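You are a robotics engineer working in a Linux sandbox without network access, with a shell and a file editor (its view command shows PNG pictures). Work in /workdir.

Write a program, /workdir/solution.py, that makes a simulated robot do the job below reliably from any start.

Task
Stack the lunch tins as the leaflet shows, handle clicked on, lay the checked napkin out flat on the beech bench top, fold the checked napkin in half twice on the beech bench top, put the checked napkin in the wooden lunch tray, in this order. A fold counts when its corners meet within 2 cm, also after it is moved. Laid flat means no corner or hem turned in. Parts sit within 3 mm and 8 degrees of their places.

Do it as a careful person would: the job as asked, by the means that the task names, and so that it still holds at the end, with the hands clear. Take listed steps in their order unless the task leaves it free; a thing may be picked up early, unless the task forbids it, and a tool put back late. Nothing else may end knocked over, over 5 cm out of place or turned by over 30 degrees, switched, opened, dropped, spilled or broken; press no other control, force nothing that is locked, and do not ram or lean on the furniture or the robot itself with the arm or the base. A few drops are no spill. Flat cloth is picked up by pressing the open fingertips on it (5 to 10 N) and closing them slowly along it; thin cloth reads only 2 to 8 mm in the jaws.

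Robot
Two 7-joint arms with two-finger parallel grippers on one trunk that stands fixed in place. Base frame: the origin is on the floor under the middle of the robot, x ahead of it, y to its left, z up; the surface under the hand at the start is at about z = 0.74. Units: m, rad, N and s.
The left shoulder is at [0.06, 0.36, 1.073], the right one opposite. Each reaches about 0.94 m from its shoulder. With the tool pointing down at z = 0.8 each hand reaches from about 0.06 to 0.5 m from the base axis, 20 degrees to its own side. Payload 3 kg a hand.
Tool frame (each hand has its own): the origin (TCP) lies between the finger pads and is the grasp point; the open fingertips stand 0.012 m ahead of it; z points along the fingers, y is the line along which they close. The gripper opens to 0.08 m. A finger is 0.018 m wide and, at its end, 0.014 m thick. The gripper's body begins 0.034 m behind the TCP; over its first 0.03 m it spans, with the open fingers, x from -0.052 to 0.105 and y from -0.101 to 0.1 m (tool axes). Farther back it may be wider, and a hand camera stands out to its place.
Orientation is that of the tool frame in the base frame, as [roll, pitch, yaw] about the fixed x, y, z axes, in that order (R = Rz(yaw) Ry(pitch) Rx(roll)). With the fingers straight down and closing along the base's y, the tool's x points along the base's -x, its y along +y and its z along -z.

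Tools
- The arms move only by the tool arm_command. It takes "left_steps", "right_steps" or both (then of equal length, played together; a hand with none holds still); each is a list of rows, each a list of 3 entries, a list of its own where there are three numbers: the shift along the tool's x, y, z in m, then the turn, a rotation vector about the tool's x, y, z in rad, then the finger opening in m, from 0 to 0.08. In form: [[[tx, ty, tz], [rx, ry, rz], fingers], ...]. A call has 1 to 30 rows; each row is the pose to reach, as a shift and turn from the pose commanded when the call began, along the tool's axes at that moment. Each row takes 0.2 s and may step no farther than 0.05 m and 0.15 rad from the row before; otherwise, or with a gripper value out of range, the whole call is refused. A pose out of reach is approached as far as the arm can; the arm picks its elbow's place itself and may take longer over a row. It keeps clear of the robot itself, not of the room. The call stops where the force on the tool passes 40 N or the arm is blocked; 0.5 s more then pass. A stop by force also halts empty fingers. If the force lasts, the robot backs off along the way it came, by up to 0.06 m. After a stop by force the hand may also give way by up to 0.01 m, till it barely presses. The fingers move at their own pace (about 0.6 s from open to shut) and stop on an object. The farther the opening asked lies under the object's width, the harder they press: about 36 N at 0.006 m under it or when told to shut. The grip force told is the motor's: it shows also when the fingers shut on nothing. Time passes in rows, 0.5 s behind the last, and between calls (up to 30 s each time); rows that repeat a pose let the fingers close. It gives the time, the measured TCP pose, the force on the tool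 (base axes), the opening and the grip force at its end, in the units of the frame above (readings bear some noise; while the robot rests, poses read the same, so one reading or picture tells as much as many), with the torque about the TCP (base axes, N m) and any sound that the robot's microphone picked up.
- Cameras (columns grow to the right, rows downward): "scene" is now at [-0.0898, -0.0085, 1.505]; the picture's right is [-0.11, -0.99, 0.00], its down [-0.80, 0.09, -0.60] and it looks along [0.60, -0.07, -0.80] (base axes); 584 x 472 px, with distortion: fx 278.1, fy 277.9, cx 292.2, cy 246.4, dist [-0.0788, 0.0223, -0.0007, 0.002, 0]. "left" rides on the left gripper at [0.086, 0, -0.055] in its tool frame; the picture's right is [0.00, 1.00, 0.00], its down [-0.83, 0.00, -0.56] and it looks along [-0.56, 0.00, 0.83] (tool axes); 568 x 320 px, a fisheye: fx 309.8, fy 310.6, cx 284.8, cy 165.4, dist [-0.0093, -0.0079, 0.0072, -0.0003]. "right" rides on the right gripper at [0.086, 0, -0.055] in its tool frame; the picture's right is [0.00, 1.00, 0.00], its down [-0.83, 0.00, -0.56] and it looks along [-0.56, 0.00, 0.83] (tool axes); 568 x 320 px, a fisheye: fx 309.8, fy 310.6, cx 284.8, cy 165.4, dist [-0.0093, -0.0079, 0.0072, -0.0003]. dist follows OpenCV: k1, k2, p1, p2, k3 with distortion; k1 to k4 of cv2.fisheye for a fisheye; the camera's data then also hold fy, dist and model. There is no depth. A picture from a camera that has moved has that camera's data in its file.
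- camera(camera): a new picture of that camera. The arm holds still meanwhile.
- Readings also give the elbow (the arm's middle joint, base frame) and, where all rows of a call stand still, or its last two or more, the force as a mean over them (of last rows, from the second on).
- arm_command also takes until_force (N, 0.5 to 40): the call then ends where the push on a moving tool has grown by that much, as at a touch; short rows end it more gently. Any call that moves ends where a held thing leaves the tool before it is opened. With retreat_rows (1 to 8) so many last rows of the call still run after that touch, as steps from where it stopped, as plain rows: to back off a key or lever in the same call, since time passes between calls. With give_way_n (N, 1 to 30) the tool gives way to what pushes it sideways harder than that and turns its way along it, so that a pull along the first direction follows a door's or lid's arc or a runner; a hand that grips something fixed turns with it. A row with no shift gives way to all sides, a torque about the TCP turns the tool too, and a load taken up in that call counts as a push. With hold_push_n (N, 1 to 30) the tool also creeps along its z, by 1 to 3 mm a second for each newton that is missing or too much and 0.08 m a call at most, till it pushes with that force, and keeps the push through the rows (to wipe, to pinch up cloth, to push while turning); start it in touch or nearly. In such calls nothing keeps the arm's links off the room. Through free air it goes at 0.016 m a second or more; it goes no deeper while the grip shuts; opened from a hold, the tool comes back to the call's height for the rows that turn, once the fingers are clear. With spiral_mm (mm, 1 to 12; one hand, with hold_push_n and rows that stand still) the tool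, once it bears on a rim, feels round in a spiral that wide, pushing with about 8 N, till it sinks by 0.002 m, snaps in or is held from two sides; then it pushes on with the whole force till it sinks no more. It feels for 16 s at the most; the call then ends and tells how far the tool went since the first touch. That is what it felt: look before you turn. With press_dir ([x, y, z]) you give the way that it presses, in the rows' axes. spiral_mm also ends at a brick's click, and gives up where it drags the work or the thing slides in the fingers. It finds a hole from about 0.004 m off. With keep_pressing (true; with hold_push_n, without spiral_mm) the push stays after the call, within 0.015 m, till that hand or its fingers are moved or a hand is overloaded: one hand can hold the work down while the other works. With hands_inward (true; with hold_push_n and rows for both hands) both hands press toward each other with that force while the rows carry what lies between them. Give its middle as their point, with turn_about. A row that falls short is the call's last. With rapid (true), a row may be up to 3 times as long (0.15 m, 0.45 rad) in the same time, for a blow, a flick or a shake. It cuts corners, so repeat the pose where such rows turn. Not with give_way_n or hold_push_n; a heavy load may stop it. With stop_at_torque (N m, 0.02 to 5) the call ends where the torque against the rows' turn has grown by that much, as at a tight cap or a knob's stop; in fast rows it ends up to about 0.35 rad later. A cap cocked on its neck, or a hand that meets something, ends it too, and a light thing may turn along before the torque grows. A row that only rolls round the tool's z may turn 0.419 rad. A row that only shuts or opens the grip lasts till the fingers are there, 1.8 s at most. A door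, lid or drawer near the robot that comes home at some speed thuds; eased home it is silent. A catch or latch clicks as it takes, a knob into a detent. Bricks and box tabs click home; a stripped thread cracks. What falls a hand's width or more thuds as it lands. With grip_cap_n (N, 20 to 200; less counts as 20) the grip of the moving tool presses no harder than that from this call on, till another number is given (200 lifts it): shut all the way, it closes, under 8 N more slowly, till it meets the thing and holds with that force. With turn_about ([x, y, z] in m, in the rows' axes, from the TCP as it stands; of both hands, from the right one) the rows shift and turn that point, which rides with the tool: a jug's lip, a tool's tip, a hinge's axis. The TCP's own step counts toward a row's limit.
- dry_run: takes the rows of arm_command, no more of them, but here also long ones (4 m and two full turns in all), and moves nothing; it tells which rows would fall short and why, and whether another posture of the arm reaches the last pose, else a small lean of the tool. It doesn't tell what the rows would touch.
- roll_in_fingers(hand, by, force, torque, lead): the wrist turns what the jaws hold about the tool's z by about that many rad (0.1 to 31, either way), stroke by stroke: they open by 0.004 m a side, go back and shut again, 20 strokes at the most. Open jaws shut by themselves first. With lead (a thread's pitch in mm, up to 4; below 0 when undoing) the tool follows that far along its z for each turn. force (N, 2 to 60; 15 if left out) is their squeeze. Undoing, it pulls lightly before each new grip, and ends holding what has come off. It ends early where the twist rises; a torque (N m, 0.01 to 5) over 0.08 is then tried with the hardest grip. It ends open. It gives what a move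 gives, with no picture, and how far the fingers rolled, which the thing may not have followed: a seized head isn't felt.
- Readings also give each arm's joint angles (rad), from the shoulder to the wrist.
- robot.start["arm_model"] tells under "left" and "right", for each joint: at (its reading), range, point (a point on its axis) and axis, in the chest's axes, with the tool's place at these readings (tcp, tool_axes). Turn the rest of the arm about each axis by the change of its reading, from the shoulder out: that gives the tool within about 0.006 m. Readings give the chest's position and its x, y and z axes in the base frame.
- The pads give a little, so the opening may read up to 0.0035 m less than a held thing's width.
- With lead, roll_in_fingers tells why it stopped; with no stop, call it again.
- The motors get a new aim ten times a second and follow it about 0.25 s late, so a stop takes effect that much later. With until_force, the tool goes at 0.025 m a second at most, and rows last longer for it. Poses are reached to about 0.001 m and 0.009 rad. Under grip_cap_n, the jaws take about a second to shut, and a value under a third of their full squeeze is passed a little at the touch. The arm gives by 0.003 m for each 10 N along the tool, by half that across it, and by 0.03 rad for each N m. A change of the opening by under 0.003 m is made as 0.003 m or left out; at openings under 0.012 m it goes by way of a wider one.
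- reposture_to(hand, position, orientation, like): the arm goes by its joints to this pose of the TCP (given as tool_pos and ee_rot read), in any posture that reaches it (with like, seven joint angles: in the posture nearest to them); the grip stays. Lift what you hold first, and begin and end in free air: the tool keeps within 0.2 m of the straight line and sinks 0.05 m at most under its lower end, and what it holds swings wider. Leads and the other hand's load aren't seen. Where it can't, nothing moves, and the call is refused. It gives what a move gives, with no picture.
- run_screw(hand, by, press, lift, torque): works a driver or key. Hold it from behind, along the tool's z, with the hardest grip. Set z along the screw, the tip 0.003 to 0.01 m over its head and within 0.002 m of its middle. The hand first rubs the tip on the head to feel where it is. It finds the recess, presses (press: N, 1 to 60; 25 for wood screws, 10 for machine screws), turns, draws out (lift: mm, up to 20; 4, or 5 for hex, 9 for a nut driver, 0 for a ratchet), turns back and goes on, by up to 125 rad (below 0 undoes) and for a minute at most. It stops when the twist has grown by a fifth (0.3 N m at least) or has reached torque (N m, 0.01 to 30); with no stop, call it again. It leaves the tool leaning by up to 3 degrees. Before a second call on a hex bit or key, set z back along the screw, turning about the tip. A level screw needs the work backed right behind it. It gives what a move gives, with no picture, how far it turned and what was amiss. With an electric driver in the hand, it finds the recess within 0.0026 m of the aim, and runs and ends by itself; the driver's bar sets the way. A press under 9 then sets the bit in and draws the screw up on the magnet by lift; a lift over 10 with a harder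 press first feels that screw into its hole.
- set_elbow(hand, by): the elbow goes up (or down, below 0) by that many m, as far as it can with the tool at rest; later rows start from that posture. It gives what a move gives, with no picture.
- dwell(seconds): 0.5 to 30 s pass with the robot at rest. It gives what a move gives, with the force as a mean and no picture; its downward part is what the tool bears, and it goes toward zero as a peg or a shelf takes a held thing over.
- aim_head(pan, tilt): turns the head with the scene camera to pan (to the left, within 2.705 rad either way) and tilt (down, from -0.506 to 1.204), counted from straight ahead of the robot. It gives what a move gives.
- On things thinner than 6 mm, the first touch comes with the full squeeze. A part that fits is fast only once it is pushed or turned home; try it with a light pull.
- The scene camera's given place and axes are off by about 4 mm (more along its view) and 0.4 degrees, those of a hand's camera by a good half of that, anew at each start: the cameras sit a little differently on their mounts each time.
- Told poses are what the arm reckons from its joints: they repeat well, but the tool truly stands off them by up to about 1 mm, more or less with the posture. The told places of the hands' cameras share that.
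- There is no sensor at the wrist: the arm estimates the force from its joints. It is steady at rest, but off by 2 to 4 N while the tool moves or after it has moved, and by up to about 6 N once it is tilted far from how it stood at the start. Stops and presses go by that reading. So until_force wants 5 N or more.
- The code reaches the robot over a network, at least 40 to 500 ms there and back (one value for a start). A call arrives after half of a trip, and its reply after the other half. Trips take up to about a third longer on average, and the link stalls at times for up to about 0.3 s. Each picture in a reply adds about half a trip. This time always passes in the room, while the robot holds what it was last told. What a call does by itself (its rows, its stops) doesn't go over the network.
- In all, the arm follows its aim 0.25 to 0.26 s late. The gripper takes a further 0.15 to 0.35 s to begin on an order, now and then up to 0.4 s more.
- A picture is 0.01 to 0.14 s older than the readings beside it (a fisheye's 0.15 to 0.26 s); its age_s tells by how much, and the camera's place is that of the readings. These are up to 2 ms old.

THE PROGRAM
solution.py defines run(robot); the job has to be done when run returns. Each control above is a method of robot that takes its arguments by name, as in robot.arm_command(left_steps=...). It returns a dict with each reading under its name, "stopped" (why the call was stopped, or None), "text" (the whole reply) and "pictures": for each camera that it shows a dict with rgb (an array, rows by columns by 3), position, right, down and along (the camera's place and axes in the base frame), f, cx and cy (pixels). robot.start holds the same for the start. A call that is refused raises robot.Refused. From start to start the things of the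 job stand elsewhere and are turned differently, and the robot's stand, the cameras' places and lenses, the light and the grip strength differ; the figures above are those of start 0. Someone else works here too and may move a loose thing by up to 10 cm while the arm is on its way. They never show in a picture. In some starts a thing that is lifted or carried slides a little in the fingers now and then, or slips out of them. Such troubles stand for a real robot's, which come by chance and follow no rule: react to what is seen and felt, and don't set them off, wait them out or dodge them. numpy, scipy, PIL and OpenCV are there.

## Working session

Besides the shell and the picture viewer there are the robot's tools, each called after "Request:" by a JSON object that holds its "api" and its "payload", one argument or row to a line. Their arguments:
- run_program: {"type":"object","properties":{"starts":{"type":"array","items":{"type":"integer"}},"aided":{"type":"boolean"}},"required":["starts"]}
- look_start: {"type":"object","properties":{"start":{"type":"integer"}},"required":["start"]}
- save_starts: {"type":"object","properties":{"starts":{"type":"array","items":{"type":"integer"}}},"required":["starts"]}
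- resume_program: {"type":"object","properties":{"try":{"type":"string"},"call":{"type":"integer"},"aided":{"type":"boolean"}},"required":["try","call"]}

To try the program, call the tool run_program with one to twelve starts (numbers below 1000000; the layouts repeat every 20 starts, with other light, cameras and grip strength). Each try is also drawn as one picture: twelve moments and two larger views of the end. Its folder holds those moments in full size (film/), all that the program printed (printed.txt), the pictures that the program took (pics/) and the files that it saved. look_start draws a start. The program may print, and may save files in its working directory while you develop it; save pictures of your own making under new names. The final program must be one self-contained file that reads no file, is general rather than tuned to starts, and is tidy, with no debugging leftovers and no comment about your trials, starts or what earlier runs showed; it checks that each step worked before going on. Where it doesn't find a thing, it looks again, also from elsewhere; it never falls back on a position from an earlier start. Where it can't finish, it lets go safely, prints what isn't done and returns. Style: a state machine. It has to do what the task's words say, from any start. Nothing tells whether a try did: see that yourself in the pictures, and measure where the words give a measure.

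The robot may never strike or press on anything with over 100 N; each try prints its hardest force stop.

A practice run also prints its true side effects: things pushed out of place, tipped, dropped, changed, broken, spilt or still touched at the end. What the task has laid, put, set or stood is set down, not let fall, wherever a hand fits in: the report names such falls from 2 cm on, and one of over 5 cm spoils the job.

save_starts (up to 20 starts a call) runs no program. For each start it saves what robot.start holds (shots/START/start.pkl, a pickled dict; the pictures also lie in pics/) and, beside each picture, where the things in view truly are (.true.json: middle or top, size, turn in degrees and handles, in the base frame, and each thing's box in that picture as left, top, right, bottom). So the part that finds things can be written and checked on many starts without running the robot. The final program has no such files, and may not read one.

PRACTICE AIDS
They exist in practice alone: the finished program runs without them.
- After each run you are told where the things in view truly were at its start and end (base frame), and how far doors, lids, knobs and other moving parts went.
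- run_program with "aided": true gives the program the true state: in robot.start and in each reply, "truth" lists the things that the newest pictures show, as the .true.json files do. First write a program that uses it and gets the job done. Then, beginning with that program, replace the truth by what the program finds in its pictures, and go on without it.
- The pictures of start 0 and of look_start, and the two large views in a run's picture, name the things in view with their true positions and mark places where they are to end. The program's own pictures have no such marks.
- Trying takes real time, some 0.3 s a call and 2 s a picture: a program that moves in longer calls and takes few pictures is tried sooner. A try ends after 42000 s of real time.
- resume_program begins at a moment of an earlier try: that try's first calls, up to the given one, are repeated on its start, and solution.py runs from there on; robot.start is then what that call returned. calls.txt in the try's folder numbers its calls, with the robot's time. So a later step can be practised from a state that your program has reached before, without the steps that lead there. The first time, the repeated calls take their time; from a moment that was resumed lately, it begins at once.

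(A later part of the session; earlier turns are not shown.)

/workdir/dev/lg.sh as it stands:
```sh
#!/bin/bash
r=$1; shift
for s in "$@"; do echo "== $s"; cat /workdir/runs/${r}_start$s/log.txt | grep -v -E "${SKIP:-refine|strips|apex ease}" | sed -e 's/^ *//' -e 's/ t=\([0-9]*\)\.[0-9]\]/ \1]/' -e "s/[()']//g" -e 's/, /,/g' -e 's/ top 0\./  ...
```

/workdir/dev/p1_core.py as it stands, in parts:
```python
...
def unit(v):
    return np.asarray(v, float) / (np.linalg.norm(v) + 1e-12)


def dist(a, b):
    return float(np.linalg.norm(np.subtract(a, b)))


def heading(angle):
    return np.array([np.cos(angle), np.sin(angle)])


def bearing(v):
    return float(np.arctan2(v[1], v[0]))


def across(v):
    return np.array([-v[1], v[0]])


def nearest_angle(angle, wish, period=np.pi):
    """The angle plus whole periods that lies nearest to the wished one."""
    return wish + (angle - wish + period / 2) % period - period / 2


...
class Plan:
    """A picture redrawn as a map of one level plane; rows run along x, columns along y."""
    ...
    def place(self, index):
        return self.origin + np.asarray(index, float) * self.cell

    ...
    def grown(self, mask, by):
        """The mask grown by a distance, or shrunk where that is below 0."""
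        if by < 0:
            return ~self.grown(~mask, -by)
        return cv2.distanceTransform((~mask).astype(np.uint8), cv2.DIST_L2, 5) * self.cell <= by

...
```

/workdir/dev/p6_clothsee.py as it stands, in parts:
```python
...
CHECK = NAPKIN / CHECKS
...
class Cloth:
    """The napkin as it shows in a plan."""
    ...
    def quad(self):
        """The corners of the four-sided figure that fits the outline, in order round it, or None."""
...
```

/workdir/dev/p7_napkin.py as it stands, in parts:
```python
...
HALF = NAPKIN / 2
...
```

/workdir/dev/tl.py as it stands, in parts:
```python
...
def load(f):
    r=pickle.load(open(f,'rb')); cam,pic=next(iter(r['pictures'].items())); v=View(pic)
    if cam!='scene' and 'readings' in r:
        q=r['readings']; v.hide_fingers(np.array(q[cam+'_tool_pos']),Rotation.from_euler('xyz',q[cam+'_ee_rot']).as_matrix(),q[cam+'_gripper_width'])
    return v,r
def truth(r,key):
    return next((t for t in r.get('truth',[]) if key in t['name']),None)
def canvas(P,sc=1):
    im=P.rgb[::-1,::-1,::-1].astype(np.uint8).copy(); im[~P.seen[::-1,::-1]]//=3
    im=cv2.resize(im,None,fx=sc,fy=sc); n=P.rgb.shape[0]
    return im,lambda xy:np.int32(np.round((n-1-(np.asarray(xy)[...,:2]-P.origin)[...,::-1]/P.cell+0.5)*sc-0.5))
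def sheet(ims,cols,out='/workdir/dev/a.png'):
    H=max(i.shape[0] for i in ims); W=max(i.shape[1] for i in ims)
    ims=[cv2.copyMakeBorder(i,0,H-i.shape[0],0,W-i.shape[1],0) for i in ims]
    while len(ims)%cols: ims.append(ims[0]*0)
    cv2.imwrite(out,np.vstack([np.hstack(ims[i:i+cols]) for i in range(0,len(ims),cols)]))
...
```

```bash
cd /workdir/dev; cat p3_room.py; cat t_mock.py mk.sh ed.py t_crop.py; ls ../runs/054_start135 | head -80
```

```text
# ---------------------------------------------------------------- the room

TRAY_HALF = 0.125
TRAY_FLOOR = 0.745
TRAY_TOP = 0.77
BOARD_HALF = 0.16
BOARD_Z = 0.752
HAND_BALLS = np.array([[0, y, -0.069, 0.035] for y in (-0.07, -0.035, 0, 0.035, 0.07)] + [
    [0, 0, -0.005, 0.02], [0, 0.03, -0.02, 0.015], [0, -0.03, -0.02, 0.015], [-0.033, 0, -0.056, 0.022],
    [0.05, 0, -0.065, 0.025], [0.086, 0, -0.06, 0.026], [0, 0, -0.16, 0.06]])


@dataclass(frozen=True)
class Square:
    centre: np.ndarray
    yaw: float
    half: float

    def gap(self, points):
        """Distances of points from the square, below 0 inside it."""
        way = heading(self.yaw)
        beyond = np.abs((points - self.centre) @ np.array([way, across(way)]).T) - self.half
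        return np.linalg.norm(np.maximum(beyond, 0), axis=-1) + np.minimum(beyond.max(-1), 0)

    def rim(self):
        return rectangle(self.centre, self.yaw, 2 * self.half, 2 * self.half)


def rectangle(centre, angle, length, width):
    """Points along the sides of a rectangle whose length lies at an angle."""
    a, b = heading(angle) * length / 2, across(heading(angle)) * width / 2
    corners = centre + np.array([a + b, a - b, -a - b, b - a, a + b])
    return np.vstack([np.linspace(p, q, 6, endpoint=False) for p, q in zip(corners, corners[1:])])


@dataclass
class Room:
    """The bench's near and right edges and what stands on it; posts are rows of x, y, radius and top."""
    near: float
    right: float
    board: Square
    tray: Square
    posts: np.ndarray

    def floor_gap(self, points, tray=True):
        """The least distance of points on the bench from its edges and from the things on it."""
        gaps = [points[:, 0] - self.near, points[:, 1] - self.right, self.board.gap(points),
                np.linalg.norm(points[:, None] - self.posts[:, :2], axis=-1) - self.posts[:, 2]]
        return min(gap.min() for gap in gaps + [self.tray.gap(points)] * tray)

    def level(self, xy):
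        """The height of the surface at a place."""
        return BOARD_Z if self.board.gap(xy) < 0.03 else TRAY_FLOOR if self.tray.gap(xy) < 0 else BENCH_Z

    def clearance(self, pose):
        """How far a hand stays from the things that stand up from the bench."""
        balls = pose.point + HAND_BALLS[:, :3] @ pose.axes.T
        beside = np.linalg.norm(balls[:, None, :2] - self.posts[:, :2], axis=-1) - self.posts[:, 2]
        posts = np.maximum(beside, balls[:, 2:] - self.posts[:, 3]).min(1, initial=1)
        walls = np.maximum(abs(self.tray.gap(balls[:, :2])), balls[:, 2] - TRAY_TOP + 0.008)
        return (np.minimum(posts, walls) - HAND_BALLS[:, 3]).min()

    def wrist_gap(self, hand, pose):
        """How far the wrist, which stands off the hand toward the shoulder, stays from those things."""
        fingers, arm = pose.axes[:, 2], SHOULDER[hand] - pose.flange
        wrist = pose.flange + 0.088 * unit(arm - fingers * (arm @ fingers))
        beside = np.linalg.norm(wrist[:2] - self.posts[:, :2], axis=-1) - self.posts[:, 2]
        return np.hypot(np.maximum(beside, 0), np.maximum(wrist[2] - self.posts[:, 3], 0)).min(initial=1) - 0.075

    def ease(self, poses):
        """The least margin that hands have to the limits of their arms and wrists, to things and to each other."""
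        margins = [arm_gap(poses)] if len(poses) == 2 else []
        for hand, pose in poses.items():
            twist = SIDE[hand] * (pose.yaw - bearing(pose.point - SHOULDER[hand]))
            margins += [pose.reach(hand), 0.1 * min(1.9 - twist, twist + 3.45), self.clearance(pose), self.wrist_gap(hand, pose)]
        return min(margins)


def find_square(plan, redness, half):
    """The square of that size which is redder along the inside of its sides than outside them, or None."""
    steps = np.arange(-round(1.5 * half / plan.cell), round(1.5 * half / plan.cell) + 1) * plan.cell
    grid = np.stack(np.meshgrid(steps, steps, indexing="ij"), -1)
    found = []
    for yaw in np.radians(np.arange(-45, 45, 2.5)):
        score = 0
        for way in (heading(yaw + k * np.pi / 2) for k in range(4)):
            inside = (half - grid @ way) / 0.01
            kernel = inside * np.exp(-inside ** 2) * (abs(grid @ across(way)) < half - 0.01)
            score += np.clip(cv2.filter2D(np.float32(redness), -1, 2 * kernel / abs(kernel).sum()), -0.15, 0.15) / 4
        found.append((score.max(), Square(plan.xy.reshape(-1, 2)[score.argmax()], yaw, half)))
    score, square = max(found, key=lambda entry: entry[0])
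    return square if score > 0.045 else None


def find_room(view):
    """The room as the head's camera shows it, or None."""
    plan = Plan(view, (0.62, -0.08), 0.78, BENCH_Z + 0.008, 0.004)
    x, y = np.moveaxis(plan.xy, -1, 0)
    redness, yellowness = chroma(cv2.GaussianBlur(plan.rgb, (0, 0), 0.8))
    middle = plan.seen & (np.hypot(x - 0.7, y + 0.15) < 0.25)
    red, yellow = np.median(redness[middle]), np.median(yellowness[middle])
    wood = plan.seen & (yellowness > 0.62 * yellow) & (redness > 0.4 * red - 0.05)
    patch = largest_patch(plan.opened(wood, 0.012), middle)
    near = np.median(np.where(patch, x, np.inf).min(0)[patch.any(0)]) + 0.016
    right = np.median(np.where(patch, y, np.inf).min(1)[patch.any(1)][:150])
    shade = np.where(wood | (redness > red), np.clip(redness - red, -0.1, 0.25), 0)
    tray = find_square(plan, shade, TRAY_HALF)
    board = tray and find_square(plan, shade * (tray.gap(plan.xy) > 0.04), BOARD_HALF)
    if not board or not near + 0.1 < board.centre[0] < near + 0.35 or tray.centre[1] < right + 0.08:
        return None
    others = plan.seen & ~wood & (x > near + 0.02) & (x < near + 0.7) & (y > right + 0.02) & (y < right + 1.19)
    others = plan.opened(others & (board.gap(plan.xy) > 0.03) & (tray.gap(plan.xy) > 0.02), 0.013)
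    labels, count = ndimage.label(plan.closed(others, 0.02))
    posts = [np.zeros((0, 4))]
    for thing in (labels == k + 1 for k in range(count)):
        napkin_or_arm = redness[thing].mean() > red or x[thing].min() < near + 0.04
        if not napkin_or_arm:
            depth = np.cumsum(thing, 0) * plan.cell
            height = np.minimum(0.02 + 1.4 * depth, 0.27 if thing.sum() * plan.cell ** 2 > 0.03 else 0.035)
            cells = np.dstack([x, y, np.full(x.shape, 0.018), BENCH_Z + height])
            posts.append(cells[::6, ::6][(thing & (depth < 0.2))[::6, ::6]])
    return Room(near, right, board, tray, np.vstack(posts))
from tl import *
import tl,time
def log(*a): print(*[np.round(x,3).tolist() if isinstance(x,(np.ndarray,float)) else x for x in a]) if VERB else 0
tl.log=log; VERB=len(sys.argv)>2
class Robot:
    class Refused(Exception): pass
    def __init__(s,start): s.start=start; s.r=dict(start); s.t=0
    def arm_command(s,left_steps=None,right_steps=None,**k):
        for h,st in (('left',left_steps),('right',right_steps)):
            if not st: continue
            assert len(st)<=30
            p=np.array([[0,0,0]]+[q[0] for q in st]); R=Rotation.from_rotvec([[0,0,0]]+[q[1] for q in st])
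            assert np.linalg.norm(np.diff(p,axis=0),axis=1).max()<=0.0501,(h,np.linalg.norm(np.diff(p,axis=0),axis=1).max())
            assert (R[:-1].inv()*R[1:]).magnitude().max()<=0.1501; assert all(0<=q[2]<=0.08 for q in st)
            A=Rotation.from_euler('xyz',s.r[h+'_ee_rot']); s.r[h+'_tool_pos']=s.r[h+'_tool_pos']+A.apply(p[-1]); s.r[h+'_ee_rot']=(A*R[-1]).as_euler('xyz'); s.r[h+'_gripper_width']=max(st[-1][2],getattr(s,'w',0.002))
            n=len(st)
        assert not(left_steps and right_steps) or len(left_steps)==len(right_steps)
        s.t+=n*.2+.6; s.r.update(left_wrist_force=[0,0,0],right_wrist_force=[0,0,0],stopped=None,text='',t=s.t); return dict(s.r)
class FV:
    clear=None
    def __init__(s,st): s.st=st
    def sample(s,p,image=0):
        if image is None: return np.ones(p.shape[:2])
        c,a,L,W=s.st; u=(p[...,:2]-c)@heading(a)+L/2; v=(p[...,:2]-c)@across(heading(a))+W/2
        k=(u//CHECK%2+v//CHECK%2).astype(int); col=np.array([[235,232,228],[220,165,160],[170,30,35]])[k]
        return np.where(((u>0)&(u<L)&(v>0)&(v<W))[...,None],col,[215,175,115])
class N(Napkin):
    def spy(s,h): pass
    def glance(s,hand,at,half,cell=0.0012): return Cloth(Plan(FV(s.st),at,half,0.742,cell))
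    def draw_out(s,t):
        super().draw_out(t); s.st=(s.trail_start+s.trail_way*0.34,bearing(s.trail_way)+np.pi/4,.352,.352)
    def lay(s,lay,hands=HANDS):
        super().lay(lay,hands); L=lay.length
        s.st=(lay.middle,lay.angle,.352,.352) if L>.3 else (lay.middle+lay.way*.05,lay.angle+np.pi/4,.33,.33) if L>.2 else (lay.middle,lay.angle,.352,.176) if L>.154 else (lay.middle,lay.angle,.176,.176)
for n in map(int,sys.argv[1].split(',')):
    st=pickle.load(open('../shots/%d/start.pkl'%n,'rb')); rb=Robot(st); arms=Arms(rb); t0=time.time()
    room=find_room(View(st['pictures']['scene'])); T={t['name']:t for t in __import__('json').load(open(glob.glob('../shots/%d/pics/*scene*.true.json'%n)[0]))['things']}
    c=T['green lunch carrier']; b=upright(c['centre'][:2],.752,np.radians(c['yaw']))
    room.posts=np.vstack([room.posts]+[vec(e[:2],.008,.914) for e in b.place(RODS)]+[vec(b.point[:2],.048,.917)])
    step_aside(arms); k=N(arms,room); room.tray=Tray(arms,room).parking; k.st=(k.site,.3,.15,.2)
    try:
        cl=k.flatten(); a=rb.t; k.lay_again(cl); cl=k.look(); cl=k.fold_once(cl); rb.w=.003; k.fold_twice(cl); room.tray=k.berth; k.put_in_tray(); k.let_go()
        print(n,'ok',round(a),round(rb.t),'cpu',round(time.time()-t0))
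    except Trouble as e: import traceback; print(n,e,[f.name for f in traceback.extract_tb(e.__traceback__)])
#!/bin/bash
cd /workdir/dev
(for n in 0,1,2,3,4,5,6,7,8,9 10,11,12,13,14,15,16,17,18,19; do python3 t_mock.py $n v > /tmp/m_${n%%,*}.txt 2>&1 & done; wait)
cat /tmp/m_0.txt /tmp/m_10.txt | grep -E "plan|berth|ok|^[0-9]|Error" | awk '/berth/{printf "B%s%s %s %s | ",$2,$3,$4,$5} /plan/{p=sprintf("%s%s a%.0f s%d",$2,$3,$4,$5); printf "%s ",$6} /^[0-9]|Error/{print p, $0}'
import re
class Ed:
    def __init__(s,f): s.f='/workdir/dev/'+f; s.s=open(s.f).read()
    def sub(s,a,b,n=1):
        if s.s.count(a)!=n: print('!!! SUB FAILED',s.s.count(a),a[:80]); return s
        s.s=s.s.replace(a,b); return s
    def method(s,name,new):
        m=re.search(r'(    @(staticmethod|property)\n)?    def %s\(.*?(?=\n    (def |@|# ---)|\n\n(def |class |# ---|@)|\Z)'%name,s.s,re.S)
        if not m: print('!!! NO METHOD',name); return s
        s.s=s.s[:m.start()]+(new.strip('\n')+'\n' if new else '')+s.s[m.end()+(not new):]; return s
    def func(s,name,new):
        m=re.search(r'^def %s\(.*?(?=\n\n(def |class |# ---|@)|\Z)'%name,s.s,re.S|re.M)
        s.s=s.s[:m.start()]+new.strip('\n')+'\n'+s.s[m.end():]; return s
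    def save(s): open(s.f,'w').write(s.s)
from tl import *
# usage: t_crop.py cols scale x0 x1 y0 y1 files(pkl): crops of upright hand pictures
ims=[]; x0,x1,y0,y1=map(int,sys.argv[3:7])
for f in sys.argv[7:]:
    v,r=load(f); im=(v.rgb[::-1,::-1,::-1] if v.fisheye else v.rgb[...,::-1])[y0:y1,x0:x1]
    im=cv2.resize(im,None,fx=float(sys.argv[2]),fy=float(sys.argv[2]),interpolation=cv2.INTER_CUBIC); cv2.putText(im,f.split('start')[-1][:-4],(3,14),0,.5,(0,255,0)); ims.append(im)
sheet(ims,int(sys.argv[1]))
003_run.pkl
006_locate.pkl
008_locate.pkl
016_flatten.pkl
018_close_look.pkl
027_take_far_end.pkl
038_take_apex.pkl
049_flatten.pkl
051_on_border.pkl
052_on_border.pkl
059_hung.pkl
064_folded.pkl
066_on_border.pkl
067_on_border.pkl
075_spy.pkl
077_hung.pkl
083_folded.pkl
085_locate.pkl
093_folded.pkl
095_close_look.pkl
096_close_look.pkl
102_tucked.pkl
104_tucked.pkl
106_hung.pkl
112_folded.pkl
calls.txt
film
film.png
log.txt
pics
printed.txt
solution.py
```

```bash
cd /workdir/dev; cat tl.py; cat > t_ver.py <<'EOF'
from tl import *
fs=sorted(sum([glob.glob('../runs/%s_start*/*_folded.pkl'%r) for r in sys.argv[1].split(',')],[]))
out=[];last=None
for f in fs:
    v,r=load(f); t=next((t for t in r.get('truth',[]) if 'napkin' in t['name']),None)
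    if not t or t['lies_open']>0.4: continue
    c=np.array(t['own_corners']); S=max(dist(a,b) for a,b in combinations(c,2))
    key=(f.split('/')[2],round(S*1000))
    if key==last: continue
    last=key; out.append(f)
    print(f[8:],'S%d'%(S*1000),'open %.3f top %.3f'%(t['lies_open'],t['top_z']),np.int32(c[:,2]*10000-7400))
pickle.dump(out,open('/tmp/packets.pkl','wb'))
print(t)
EOF
python3 t_ver.py 039,051,053,054,055,056
```

```text
import sys,pickle,glob,os
src=''.join(open('/workdir/dev/'+f).read() for f in sorted(os.listdir('/workdir/dev')) if f.startswith('p') and f[1].isdigit())
def log(*a): print(np.round(a[-1],2),end=' ')
exec(compile(src,'parts','exec'))
def load(f):
    r=pickle.load(open(f,'rb')); cam,pic=next(iter(r['pictures'].items())); v=View(pic)
    if cam!='scene' and 'readings' in r:
        q=r['readings']; v.hide_fingers(np.array(q[cam+'_tool_pos']),Rotation.from_euler('xyz',q[cam+'_ee_rot']).as_matrix(),q[cam+'_gripper_width'])
    return v,r
def truth(r,key):
    return next((t for t in r.get('truth',[]) if key in t['name']),None)
def canvas(P,sc=1):
    im=P.rgb[::-1,::-1,::-1].astype(np.uint8).copy(); im[~P.seen[::-1,::-1]]//=3
    im=cv2.resize(im,None,fx=sc,fy=sc); n=P.rgb.shape[0]
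    return im,lambda xy:np.int32(np.round((n-1-(np.asarray(xy)[...,:2]-P.origin)[...,::-1]/P.cell+0.5)*sc-0.5))
def sheet(ims,cols,out='/workdir/dev/a.png'):
    H=max(i.shape[0] for i in ims); W=max(i.shape[1] for i in ims)
    ims=[cv2.copyMakeBorder(i,0,H-i.shape[0],0,W-i.shape[1],0) for i in ims]
    while len(ims)%cols: ims.append(ims[0]*0)
    cv2.imwrite(out,np.vstack([np.hstack(ims[i:i+cols]) for i in range(0,len(ims),cols)]))
def draw_cloth(f,half=0.25,cell=0.0015,sc=1):
    v,r=load(f); t=truth(r,'napkin'); c=t['centre'] if t else v.place+v.axes[2]*(0.74-v.place[2])/v.axes[2][2]
    P=Plan(v,c,half,0.742,cell); C=Cloth(P); im,px=canvas(P,sc)
    if len(C.outline): cv2.polylines(im,[px(C.outline)],True,(255,0,0))
    for p,q in C.hems(): cv2.line(im,px(p.tip+p.inward*.02),px(q.tip+q.inward*.02),(0,255,255),2)
    for k in C.corners:
        cv2.line(im,px(k.tip),px(k.tip+k.inward*0.03),(0,160,0),2); cv2.putText(im,'%d/%.0f'%(k.match*100,k.grade*100),px(k.tip-k.inward*0.015)-[20,0],0,.4,(0,0,0))
    fl=C.flatness()
    t=truth(r,'napkin')
    if t:
        for q in t['own_corners']: cv2.circle(im,px(q),3,(255,0,255),-1 if q[2]<0.746 else 1)
    cv2.putText(im,f.split('start')[-1][:-4]+' %.2f f%.2f g%.0f T%.2f'%(C.area/NAPKIN**2,fl[0],fl[1]*1000,t['lies_open'] if t else 0),(3,12),0,.45,(0,255,0))
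    return im
def crop(f,key='napkin',half=90,size=334):
    v,r=load(f); t=truth(r,key); cx,cy=np.int32(v.project(t['centre'])) if t else (292,200)
    im=cv2.copyMakeBorder(v.rgb[...,::-1],half,half,half,half,0)[cy:cy+2*half,cx:cx+2*half]
    im=cv2.resize(im,(size,size),interpolation=cv2.INTER_CUBIC); cv2.putText(im,f.split('start')[-1][:-4],(3,12),0,.45,(0,255,0)); return im
def overlay(v,items,box=None,sc=3):
    im=cv2.resize(v.rgb[...,::-1],None,fx=sc,fy=sc,interpolation=cv2.INTER_CUBIC); allp=[]
    for shape,fr in items:
        pts,ways=fr.place(shape[:,:3]),shape[:,3:6]@fr.axes.T
        sides=np.cross(ways,pts-v.place); sides/=np.linalg.norm(sides,axis=1,keepdims=True); st=(sides@fr.axes[:,2:])**2; sides*=np.sqrt(shape[:,6:7]**2*(1-st)+shape[:,7:]**2*st)/2
        for e in (pts+sides,pts-sides):
            for p in (v.project(e)+0.5)*sc-0.5: cv2.circle(im,np.int32(p*16),16,(0,255,0),-1,cv2.LINE_AA,4); allp.append(p)
    lo=np.int32(np.clip(np.min(allp,0)-15,0,None)); hi=np.int32(np.max(allp,0)+15)
    return np.ascontiguousarray(im[lo[1]:hi[1],lo[0]:hi[0]][::-1,::-1])
def true_frame(r,key,z=None):
    t=truth(r,key); return upright(t['centre'][:2],t['foot_top_z'][1] if z is None else z,np.radians(t['yaw']))
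def diff(a,b):
    return np.round((a.point-b.point)*1000,1).tolist(),np.round(np.degrees(Rotation.from_matrix(a.axes@b.axes.T).as_rotvec()),1).tolist()
STAND=(0.02,0.02,0.003,1e-5,1e-5,0.2); HELD=(0.005,0.005,0.005,0.05,0.05,0.05)
039_start112/193_folded.pkl S73 open 0.250 top 0.773 [10 90 10 10]
039_start117/160_folded.pkl S34 open 0.260 top 0.772 [10 10 10 70]
039_start117/190_folded.pkl S60 open 0.270 top 0.773 [ 60  60  60 130]
039_start2/201_folded.pkl S33 open 0.270 top 0.762 [10 30 10 10]
053_start110/147_folded.pkl S37 open 0.250 top 0.766 [30 60 10 10]
053_start110/176_folded.pkl S32 open 0.260 top 0.765 [240 160  90  60]
053_start125/192_folded.pkl S70 open 0.280 top 0.772 [10 60 10 10]
053_start126/147_folded.pkl S8 open 0.260 top 0.757 [50 50 40 10]
053_start126/176_folded.pkl S55 open 0.260 top 0.775 [130 160 110  60]
053_start127/168_folded.pkl S18 open 0.270 top 0.758 [10 30 10 10]
053_start127/197_folded.pkl S18 open 0.260 top 0.758 [60 90 70 70]
053_start131/164_folded.pkl S31 open 0.260 top 0.754 [70 60 10  0]
053_start131/193_folded.pkl S20 open 0.270 top 0.774 [100 130  60  60]
053_start135/147_folded.pkl S29 open 0.270 top 0.764 [100 120  10   0]
053_start135/176_folded.pkl S57 open 0.260 top 0.779 [120 200  70  60]
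053_start135/188_folded.pkl S56 open 0.260 top 0.778 [120 210  70  60]
054_start110/084_folded.pkl S9 open 0.260 top 0.752 [20 10 30 20]
054_start110/113_folded.pkl S122 open 0.290 top 0.787 [410 160  60 450]
054_start116/100_folded.pkl S14 open 0.260 top 0.768 [90 10 10 10]
054_start116/129_folded.pkl S63 open 0.260 top 0.767 [140  60  60  60]
054_start117/124_folded.pkl S62 open 0.280 top 0.763 [10 10 60 10]
054_start118/084_folded.pkl S281 open 0.360 top 0.783 [ 10 130 150  10]
054_start125/083_folded.pkl S8 open 0.260 top 0.756 [60 50 30 10]
054_start125/112_folded.pkl S29 open 0.250 top 0.764 [90 90 90 60]
054_start126/083_folded.pkl S13 open 0.260 top 0.753 [ 10  10 130  10]
054_start128/101_folded.pkl S57 open 0.280 top 0.759 [ 10 140  10  10]
054_start128/133_folded.pkl S67 open 0.280 top 0.767 [ 60 210 180  70]
054_start133/178_folded.pkl S9 open 0.260 top 0.755 [90 10 10 60]
054_start135/083_folded.pkl S14 open 0.270 top 0.755 [150 120  10  10]
054_start135/112_folded.pkl S23 open 0.270 top 0.762 [180 170  60  60]
054_start2/084_folded.pkl S16 open 0.260 top 0.758 [40 30 30 10]
054_start2/113_folded.pkl S13 open 0.270 top 0.757 [ 90  80 100  60]
054_start9/100_folded.pkl S8 open 0.260 top 0.761 [10 70 70 10]
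054_start9/129_folded.pkl S20 open 0.260 top 0.766 [ 60  60 130  70]
056_start135/002_folded.pkl S14 open 0.270 top 0.755 [150 120  10  10]
{'name': 'checked napkin', 'centre': [0.554, 0.033, 0.742], 'corners': [[0.649, -0.05, 0.744], [0.63, 0.125, 0.755], [0.455, 0.11, 0.75], [0.472, -0.065, 0.751]], 'top_z': 0.755, 'own_corners': [[0.63, 0.125, 0.755], [0.628, 0.122, 0.752], [0.632, 0.121, 0.741], [0.627, 0.122, 0.741]], 'lies_open': 0.27}
```

```bash
cd /workdir/dev; cat > t_ver2.py <<'EOF'
from tl import *
fs=pickle.load(open('/tmp/packets.pkl','rb'))
sel=[fs[int(i)] for i in sys.argv[1].split(',')]
ims=[]
for f in sel:
    v,r=load(f); t=truth(r,'napkin'); c=np.array(t['own_corners']); S=max(dist(a,b) for a,b in combinations(c,2))
    z=0.747 if c[:,2].min()>0.744 else 0.742
    P=Plan(v,t['centre'],0.125,z,0.0008); C=Cloth(P); im,px=canvas(P)
    q=C.quad()
    if q is not None: cv2.polylines(im,[px(q)],True,(255,0,0))
    for p in c: cv2.circle(im,px(v.place+(p-v.place)*(z-v.place[2])/(p[2]-v.place[2])),3,(0,255,0),-1 if p[2]<z+0.003 else 1)
    cv2.putText(im,f[8:11]+' '+f.split('start')[-1][:-11]+' S%d'%(S*1000),(3,12),0,.45,(255,0,0)); ims.append(im)
sheet(ims,5)
EOF
python3 t_ver2.py 0,1,3,4,5,6,7,8,9,10,11,12,13,14,15
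```

```text
(no output)
```

View /workdir/dev/a.png

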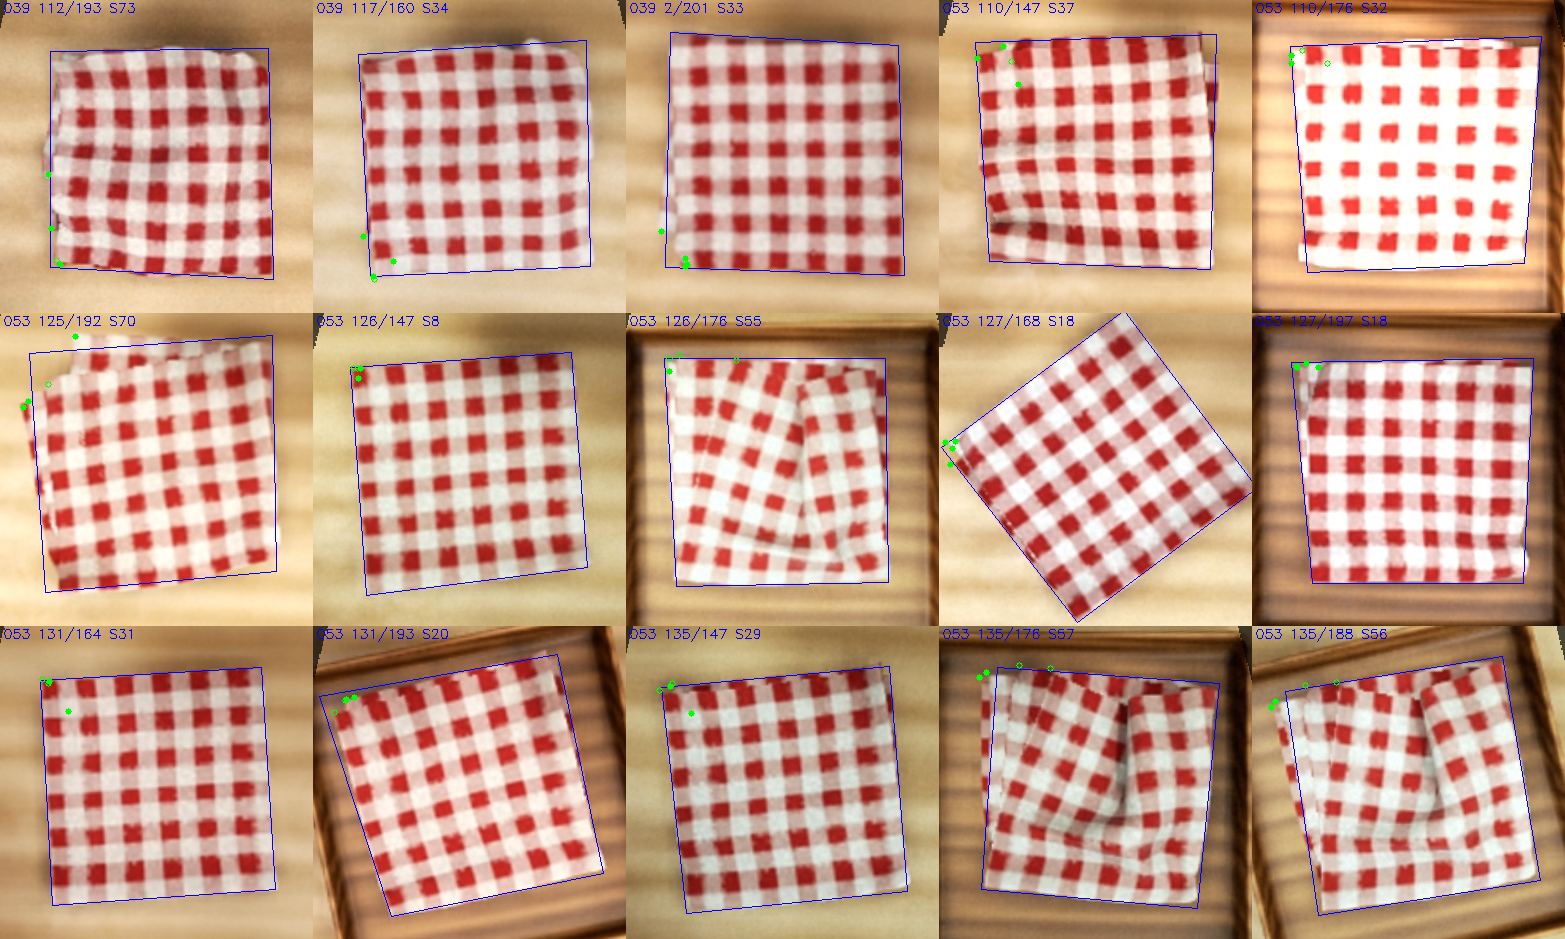

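```bash
cd /workdir/dev; python3 t_ver2.py 17,18,19,20,21,23,24,25,26,27,28,29,30,31,32,33,34
```

```text
(no output)
```

View /workdir/dev/a.png

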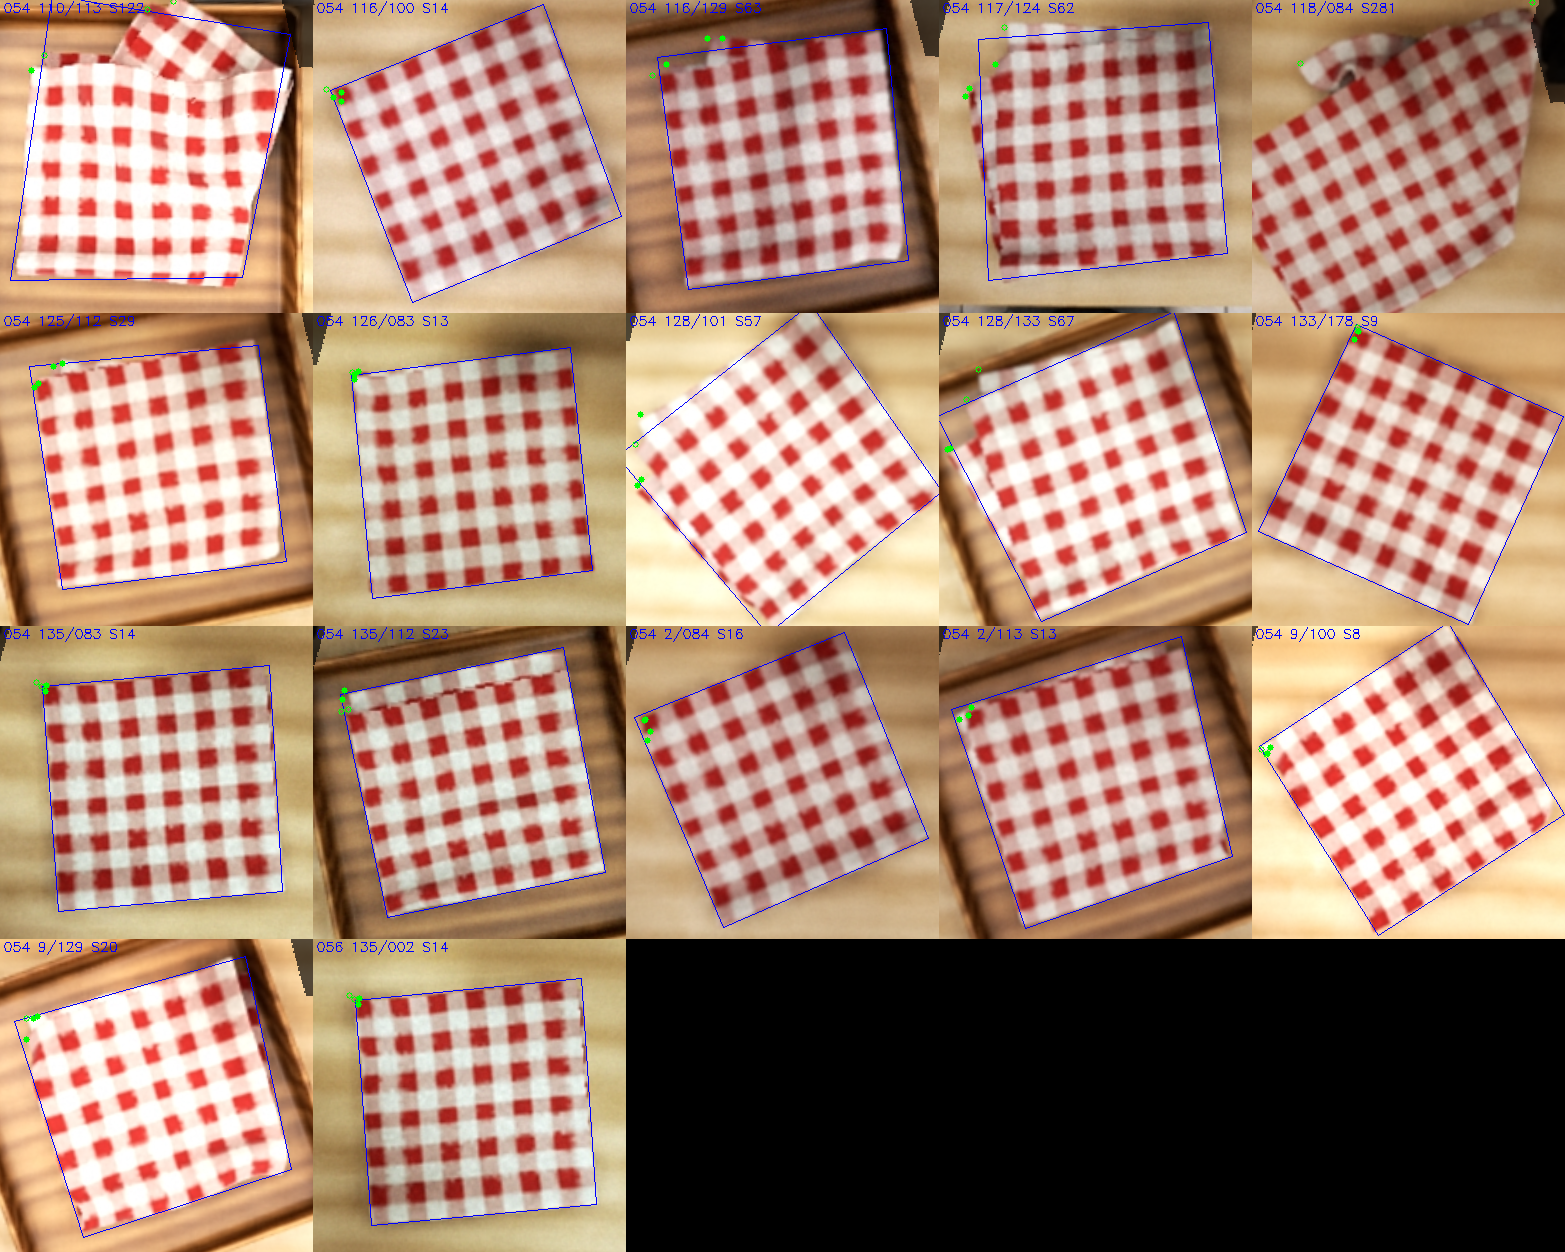

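```bash
cd /workdir/dev; cat > t_ver3.py <<'EOF'
from tl import *
fs=pickle.load(open('/tmp/packets.pkl','rb'))
def wave(C,mask,way):
    xy=C.plan.xy[mask][::7]; r=np.minimum(C.redness[mask][::7],0.8); r=r-r.mean(); mid=xy.mean(0)
    ks=np.array([heading(bearing(way)+a)*np.pi/CHECK*s for a in np.arange(-.16,.161,.005) for s in np.arange(.96,1.06,.01)])
    F=np.exp(-1j*ks@(xy-mid).T)@r; i=abs(F).argmax()
    return ks[i],F[i],mid,abs(F[i])/len(r)/r.std()
for f in fs:
    v,r=load(f); t=truth(r,'napkin'); c=np.array(t['own_corners']); S=max(dist(a,b) for a,b in combinations(c,2))
    z=0.747 if c[:,2].min()>0.744 else 0.742
    P=Plan(v,t['centre'],0.15,z+0.002,0.0009); C=Cloth(P); q=C.quad()
    if q is None or '039' in f: continue
    k=np.argmin(np.linalg.norm(q-c[:,:2].mean(0),axis=1)); q=np.roll(q,-k,0)
    if q[1,0]>q[3,0]: q=q[[0,3,2,1]]     # q0 open corner, q1 spine end on the hem side
    ex=np.linalg.norm(q-np.roll(q,-1,0),axis=1)-HALF
    rim=np.vstack([np.linspace(a,b,24) for a,b in zip(q,np.roll(q,-1,0))]); D=np.linalg.norm(rim[:,None]-C.outline,axis=-1)
    near=np.linalg.norm(rim-q[0],axis=1)<0.08; near2=np.linalg.norm(C.outline-q[0],axis=1)<0.1
    inner=P.grown(C.mask,-0.018); way=unit(q[1]-q[0]+q[2]-q[3]); lat=unit(q[3]-q[0]+q[2]-q[1])
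    k1,F1,mid,c1=wave(C,inner,way); k2,F2,_,c2=wave(C,inner,lat)
    sp=unit(q[2]-q[1]); th=np.degrees(np.arcsin(unit(k1)@sp)); th2=np.degrees(np.arcsin(unit(k2)@across(sp)))*np.sign(across(sp)@way)
    ph=lambda p,k,F: nearest_angle((p-mid)@k+np.angle(F)-np.pi/2,0)/np.pi*CHECK*1000
    d=c[:,:2]-c[:,:2].mean(0); o=np.argsort(c[:,2])
    print(f[8:11],'%8s'%f.split('start')[-1][:-11],'S%3d'%(S*1000),'long %2d lat %2d'%(np.ptp(d@way)*1000,np.ptp(d@lat)*1000),'ex',np.int32(ex*1000),'A%.2f'%(C.area/HALF**2),'lack %2d out %2d'%(D.min(1)[near].max()*1000,D.min(0)[near2].max()*1000),
          'coh %.2f %.2f'%(c1,c2),'th %4.1f %4.1f'%(th,-th2),'d %3d %3d'%(ph(q[1],k1,F1),ph(q[2],k1,F1)))
EOF
python3 t_ver3.py
```

```text
053  110/147 S 37 long 30 lat 31 ex [-1  0 11 15] A1.07 lack 11 out  9 coh 0.40 0.44 th  3.2  5.3 d  -4   5
053  110/176 S 32 long  8 lat 30 ex [ 5 -2  6 26] A1.10 lack  5 out  5 coh 0.40 0.39 th -3.1 -3.1 d   2  -6
053  125/192 S 70 long 55 lat 46 ex [12  8 13 17] A1.16 lack 24 out 19 coh 0.45 0.41 th  4.5  1.6 d   5   5
053  126/147 S  8 long  7 lat  4 ex [ 5  1 -3  0] A1.02 lack  1 out  3 coh 0.45 0.45 th -1.3 -3.0 d   1  -2
053  126/176 S 55 long  8 lat 55 ex [ 5 -7  2  0] A1.01 lack  3 out  3 coh 0.26 0.16 th -8.4  8.6 d   0   5
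053  127/168 S 18 long 16 lat 13 ex [0 2 1 5] A1.03 lack  9 out  8 coh 0.46 0.45 th -0.5 -0.2 d   0  -1
053  127/197 S 18 long  4 lat 18 ex [-4 -8  8 20] A1.05 lack  7 out  6 coh 0.45 0.44 th  2.3  3.9 d  -5   1
053  131/164 S 31 long 25 lat 17 ex [3 2 1 0] A1.03 lack  1 out  3 coh 0.45 0.45 th -0.0 -1.2 d   0   0
053  131/193 S 20 long  9 lat 17 ex [ 9 -3  0 14] A1.07 lack  5 out  7 coh 0.44 0.44 th  2.3  2.1 d  -5   1
053  135/147 S 29 long 22 lat 21 ex [5 0 3 6] A1.05 lack  5 out  5 coh 0.45 0.45 th  0.7  0.5 d  -2   0
053  135/176 S 57 long  9 lat 56 ex [ 1 -3  4  2] A1.01 lack  8 out  7 coh 0.21 0.19 th -4.2  5.4 d   2   4
053  135/188 S 56 long  9 lat 55 ex [4 2 4 0] A1.03 lack  7 out  8 coh 0.23 0.19 th -4.2  4.6 d   2   3
054  110/084 S  9 long  8 lat  3 ex [5 4 7 3] A1.07 lack  3 out  4 coh 0.45 0.45 th -0.2 -0.9 d   1   0
054  110/113 S122 long 54 lat 107 ex [52 11 22 16] A1.23 lack 42 out 40 coh 0.35 0.37 th -3.8  0.8 d  -4  -2
054  116/100 S 14 long 10 lat  7 ex [3 3 3 7] A1.05 lack  1 out  4 coh 0.45 0.46 th  0.6 -0.4 d   0   1
054  116/129 S 63 long 26 lat 57 ex [10  1 10  9] A1.09 lack 13 out 10 coh 0.46 0.46 th  3.4  1.1 d  -7   3
054  117/124 S 62 long 52 lat 36 ex [15 14  8  7] A1.14 lack 23 out 16 coh 0.46 0.44 th -0.3 -3.1 d   0   0
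054  125/083 S  8 long  5 lat  7 ex [ 5  3 -1  3] A1.04 lack  4 out  4 coh 0.44 0.45 th -1.1 -2.6 d   1  -1
054  125/112 S 29 long 15 lat 23 ex [ 3  3 -2  7] A1.04 lack 10 out  9 coh 0.44 0.44 th  3.4  1.1 d   4   0
054  126/083 S 13 long  6 lat  3 ex [1 0 2 0] A1.02 lack  2 out  3 coh 0.45 0.46 th -0.1 -0.8 d   0   0
054  128/101 S 57 long 43 lat 37 ex [ 7  3  7 19] A1.11 lack 14 out 13 coh 0.44 0.44 th -1.9 -3.3 d   4  -1
054  128/133 S 67 long 45 lat 48 ex [ 1  3 11 27] A1.15 lack 16 out 18 coh 0.44 0.43 th  1.1 -0.9 d  -2   0
054  133/178 S  9 long  8 lat  1 ex [6 6 5 3] A1.07 lack  2 out  4 coh 0.46 0.47 th -0.3 -1.0 d   0   0
054  135/083 S 14 long  4 lat  4 ex [3 3 3 4] A1.05 lack  2 out  4 coh 0.46 0.45 th  0.4 -0.9 d   0   0
054  135/112 S 23 long 19 lat  5 ex [5 1 5 5] A1.06 lack  5 out  5 coh 0.42 0.45 th  0.4 -0.2 d   3   5
054    2/084 S 16 long 15 lat  5 ex [5 2 1 4] A1.04 lack  5 out  4 coh 0.46 0.47 th -0.3 -1.5 d   0  -1
054    2/113 S 13 long  7 lat 12 ex [ 8 -1  3 15] A1.08 lack  2 out 11 coh 0.44 0.46 th -3.3 -4.1 d   1   6
054    9/100 S  8 long  5 lat  5 ex [1 0 2 3] A1.02 lack  3 out  4 coh 0.46 0.46 th -0.4 -0.4 d   0   0
054    9/129 S 20 long 15 lat 13 ex [ 5 -1 -3 14] A1.04 lack 10 out  9 coh 0.43 0.42 th -0.1 -1.1 d  -3  -3
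056  135/002 S 14 long  4 lat  4 ex [2 3 4 4] A1.05 lack  1 out  4 coh 0.46 0.44 th  0.3 -0.9 d   0   0
```

```bash
cd /workdir/dev; cat f2.sh; ./f2.sh 054 123 118 | cut -c1-330; grep -h "plan\|hem " ../runs/054_start*/log.txt | grep -v "^$" | awk '{print}' | grep -A1 -B1 "hem " | grep -v "^--" | cut -c1-80 | paste - - - | head -14
```

```text
#!/bin/bash
# f2.sh RUN starts: compact log from fold_once on
r=$1; shift
for s in "$@"; do W=170 ./lg.sh $r $s | awk '/^==/{print} /## fold_once/{f=1} f' | grep -v -E "^(plan|tray|border|## (park|fetch))|locate|on_border|close_look" | sed -e 's/ open 0\.[0-9]*//' -e 's/\^[0-9]* //' ; done
== 123
## fold_once 133.1
[73 t=146] press [l,2.0,13.5,11,r,2.0,13.8,9]
lifted [2.0,2.0]
[76 151] hung [[593,153,4],[822,-103,10],[824,-112,6],[597,152,10]] P7,10
[81 162] folded [[518,88,9],[754,-175,1],[757,-179,0],[519,82,6]] P5,6
folded [-2,-2,4,2] 1.01
## fold_twice 162.9
hem left -9
short {left: 0.031358150154667544,right: 0.011418909078201322} [left hand out of reach,approached as far as the arm can: row 1 row 1: joint 1,2 at its end 1 is at the sho
short {left: 0.020896745889163938,right: 0.011319076134394925} [left hand out of reach,approached as far as the arm can: row 1 row 1: joint 1,2 at its end 1 is at the sho
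TROUBLE a hand fell short [left hand out of reach,approached as far as the arm can: row 1 row 1: joint 1,2 at its end 1 is at the shoulder; short by 0.021 m and 0.0 rad]
== 118
## fold_once 114.4
[56 t=127] press [l,2.2,13.8,11,r,1.9,13.4,10]
lifted [1.9,1.9]
[59 131] hung [[812,-189,3],[805,-188,14],[543,38,12],[557,50,12]] P13,18
[64 142] folded [[740,-265,18],[735,-271,12],[471,-44,1],[472,-40,3]] P4,9
folded [-2,0,0,0] 0.9999
## fold_twice 142.3
hem left -2
short {left: 0.02211969744391015,right: 0.011434328583316136} [left hand out of reach,approached as far as the arm can: row 1 row 1: the arm would meet the other arm; sho
[72 t=159] press [l,34.7,15.7,8,r,1.9,15.3,5]
jaws [13.0,1.9] left
lifted [13.0,1.9]
[76 165] spy [[683,-296,17],[679,-301,12],[489,-100,1],[488,-97,3]] P3,8
[78 170] hung [[726,28,0],[763,-224,9],[697,-68,5],[705,28,9]] P22,96
[84 182] folded [[648,-13,0],[762,-257,12],[714,-78,14],[621,-14,0]] P27,93
folded [94,14,92,13] 1.4356
TROUBLE the fold is not neat []
  plan [0.545, -0.028] 75.6761 1 0.0207	  hem left 0	  plan [0.571, -0.2] 80.0 -1 0.0206
  plan [0.495, -0.095] 104.3239 1 0.0068	  hem left -5	  plan [0.574, -0.144] 82.8648 -1 0.02
  plan [0.448, -0.064] 90.0 1 0.0206	  hem left -4	  plan [0.551, -0.268] 85.7296 -1 0.0201
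  plan [0.595, -0.138] 118.6479 1 0.0203	  hem left -2	  plan [0.551, -0.108] 80.0 -1 0.0203
  plan [0.52, -0.053] 90.0 1 0.021	  hem left -9	  plan [0.551, -0.156] 80.0 -1 0.0212
  plan [0.495, -0.126] 104.3239 1 0.0193	  hem left -3	  plan [0.571, -0.068] 80.0 -1 0.0228
  plan [0.545, 0.012] 90.0 1 0.027	  hem left 4	  plan [0.574, -0.216] 85.7296 -1 0.02
  plan [0.498, -0.111] 118.6479 1 0.0193	  hem left -5	  plan [0.511, -0.196] 80.0 -1 0.0201
  plan [0.52, -0.076] 61.3521 1 0.0219	  hem left -2	  plan [0.531, 0.004] 85.7296 -1 0.0208
  plan [0.545, 0.024] 90.0 1 0.026	  hem left -7	  plan [0.602, -0.26] 82.8648 -1 0.0173
  plan [0.556, -0.095] 104.3239 1 0.017	  hem left 0	  plan [0.594, -0.2] 80.0 -1 0.022
  plan [0.498, -0.095] 118.6479 1 0.0165	  hem left -3	
```

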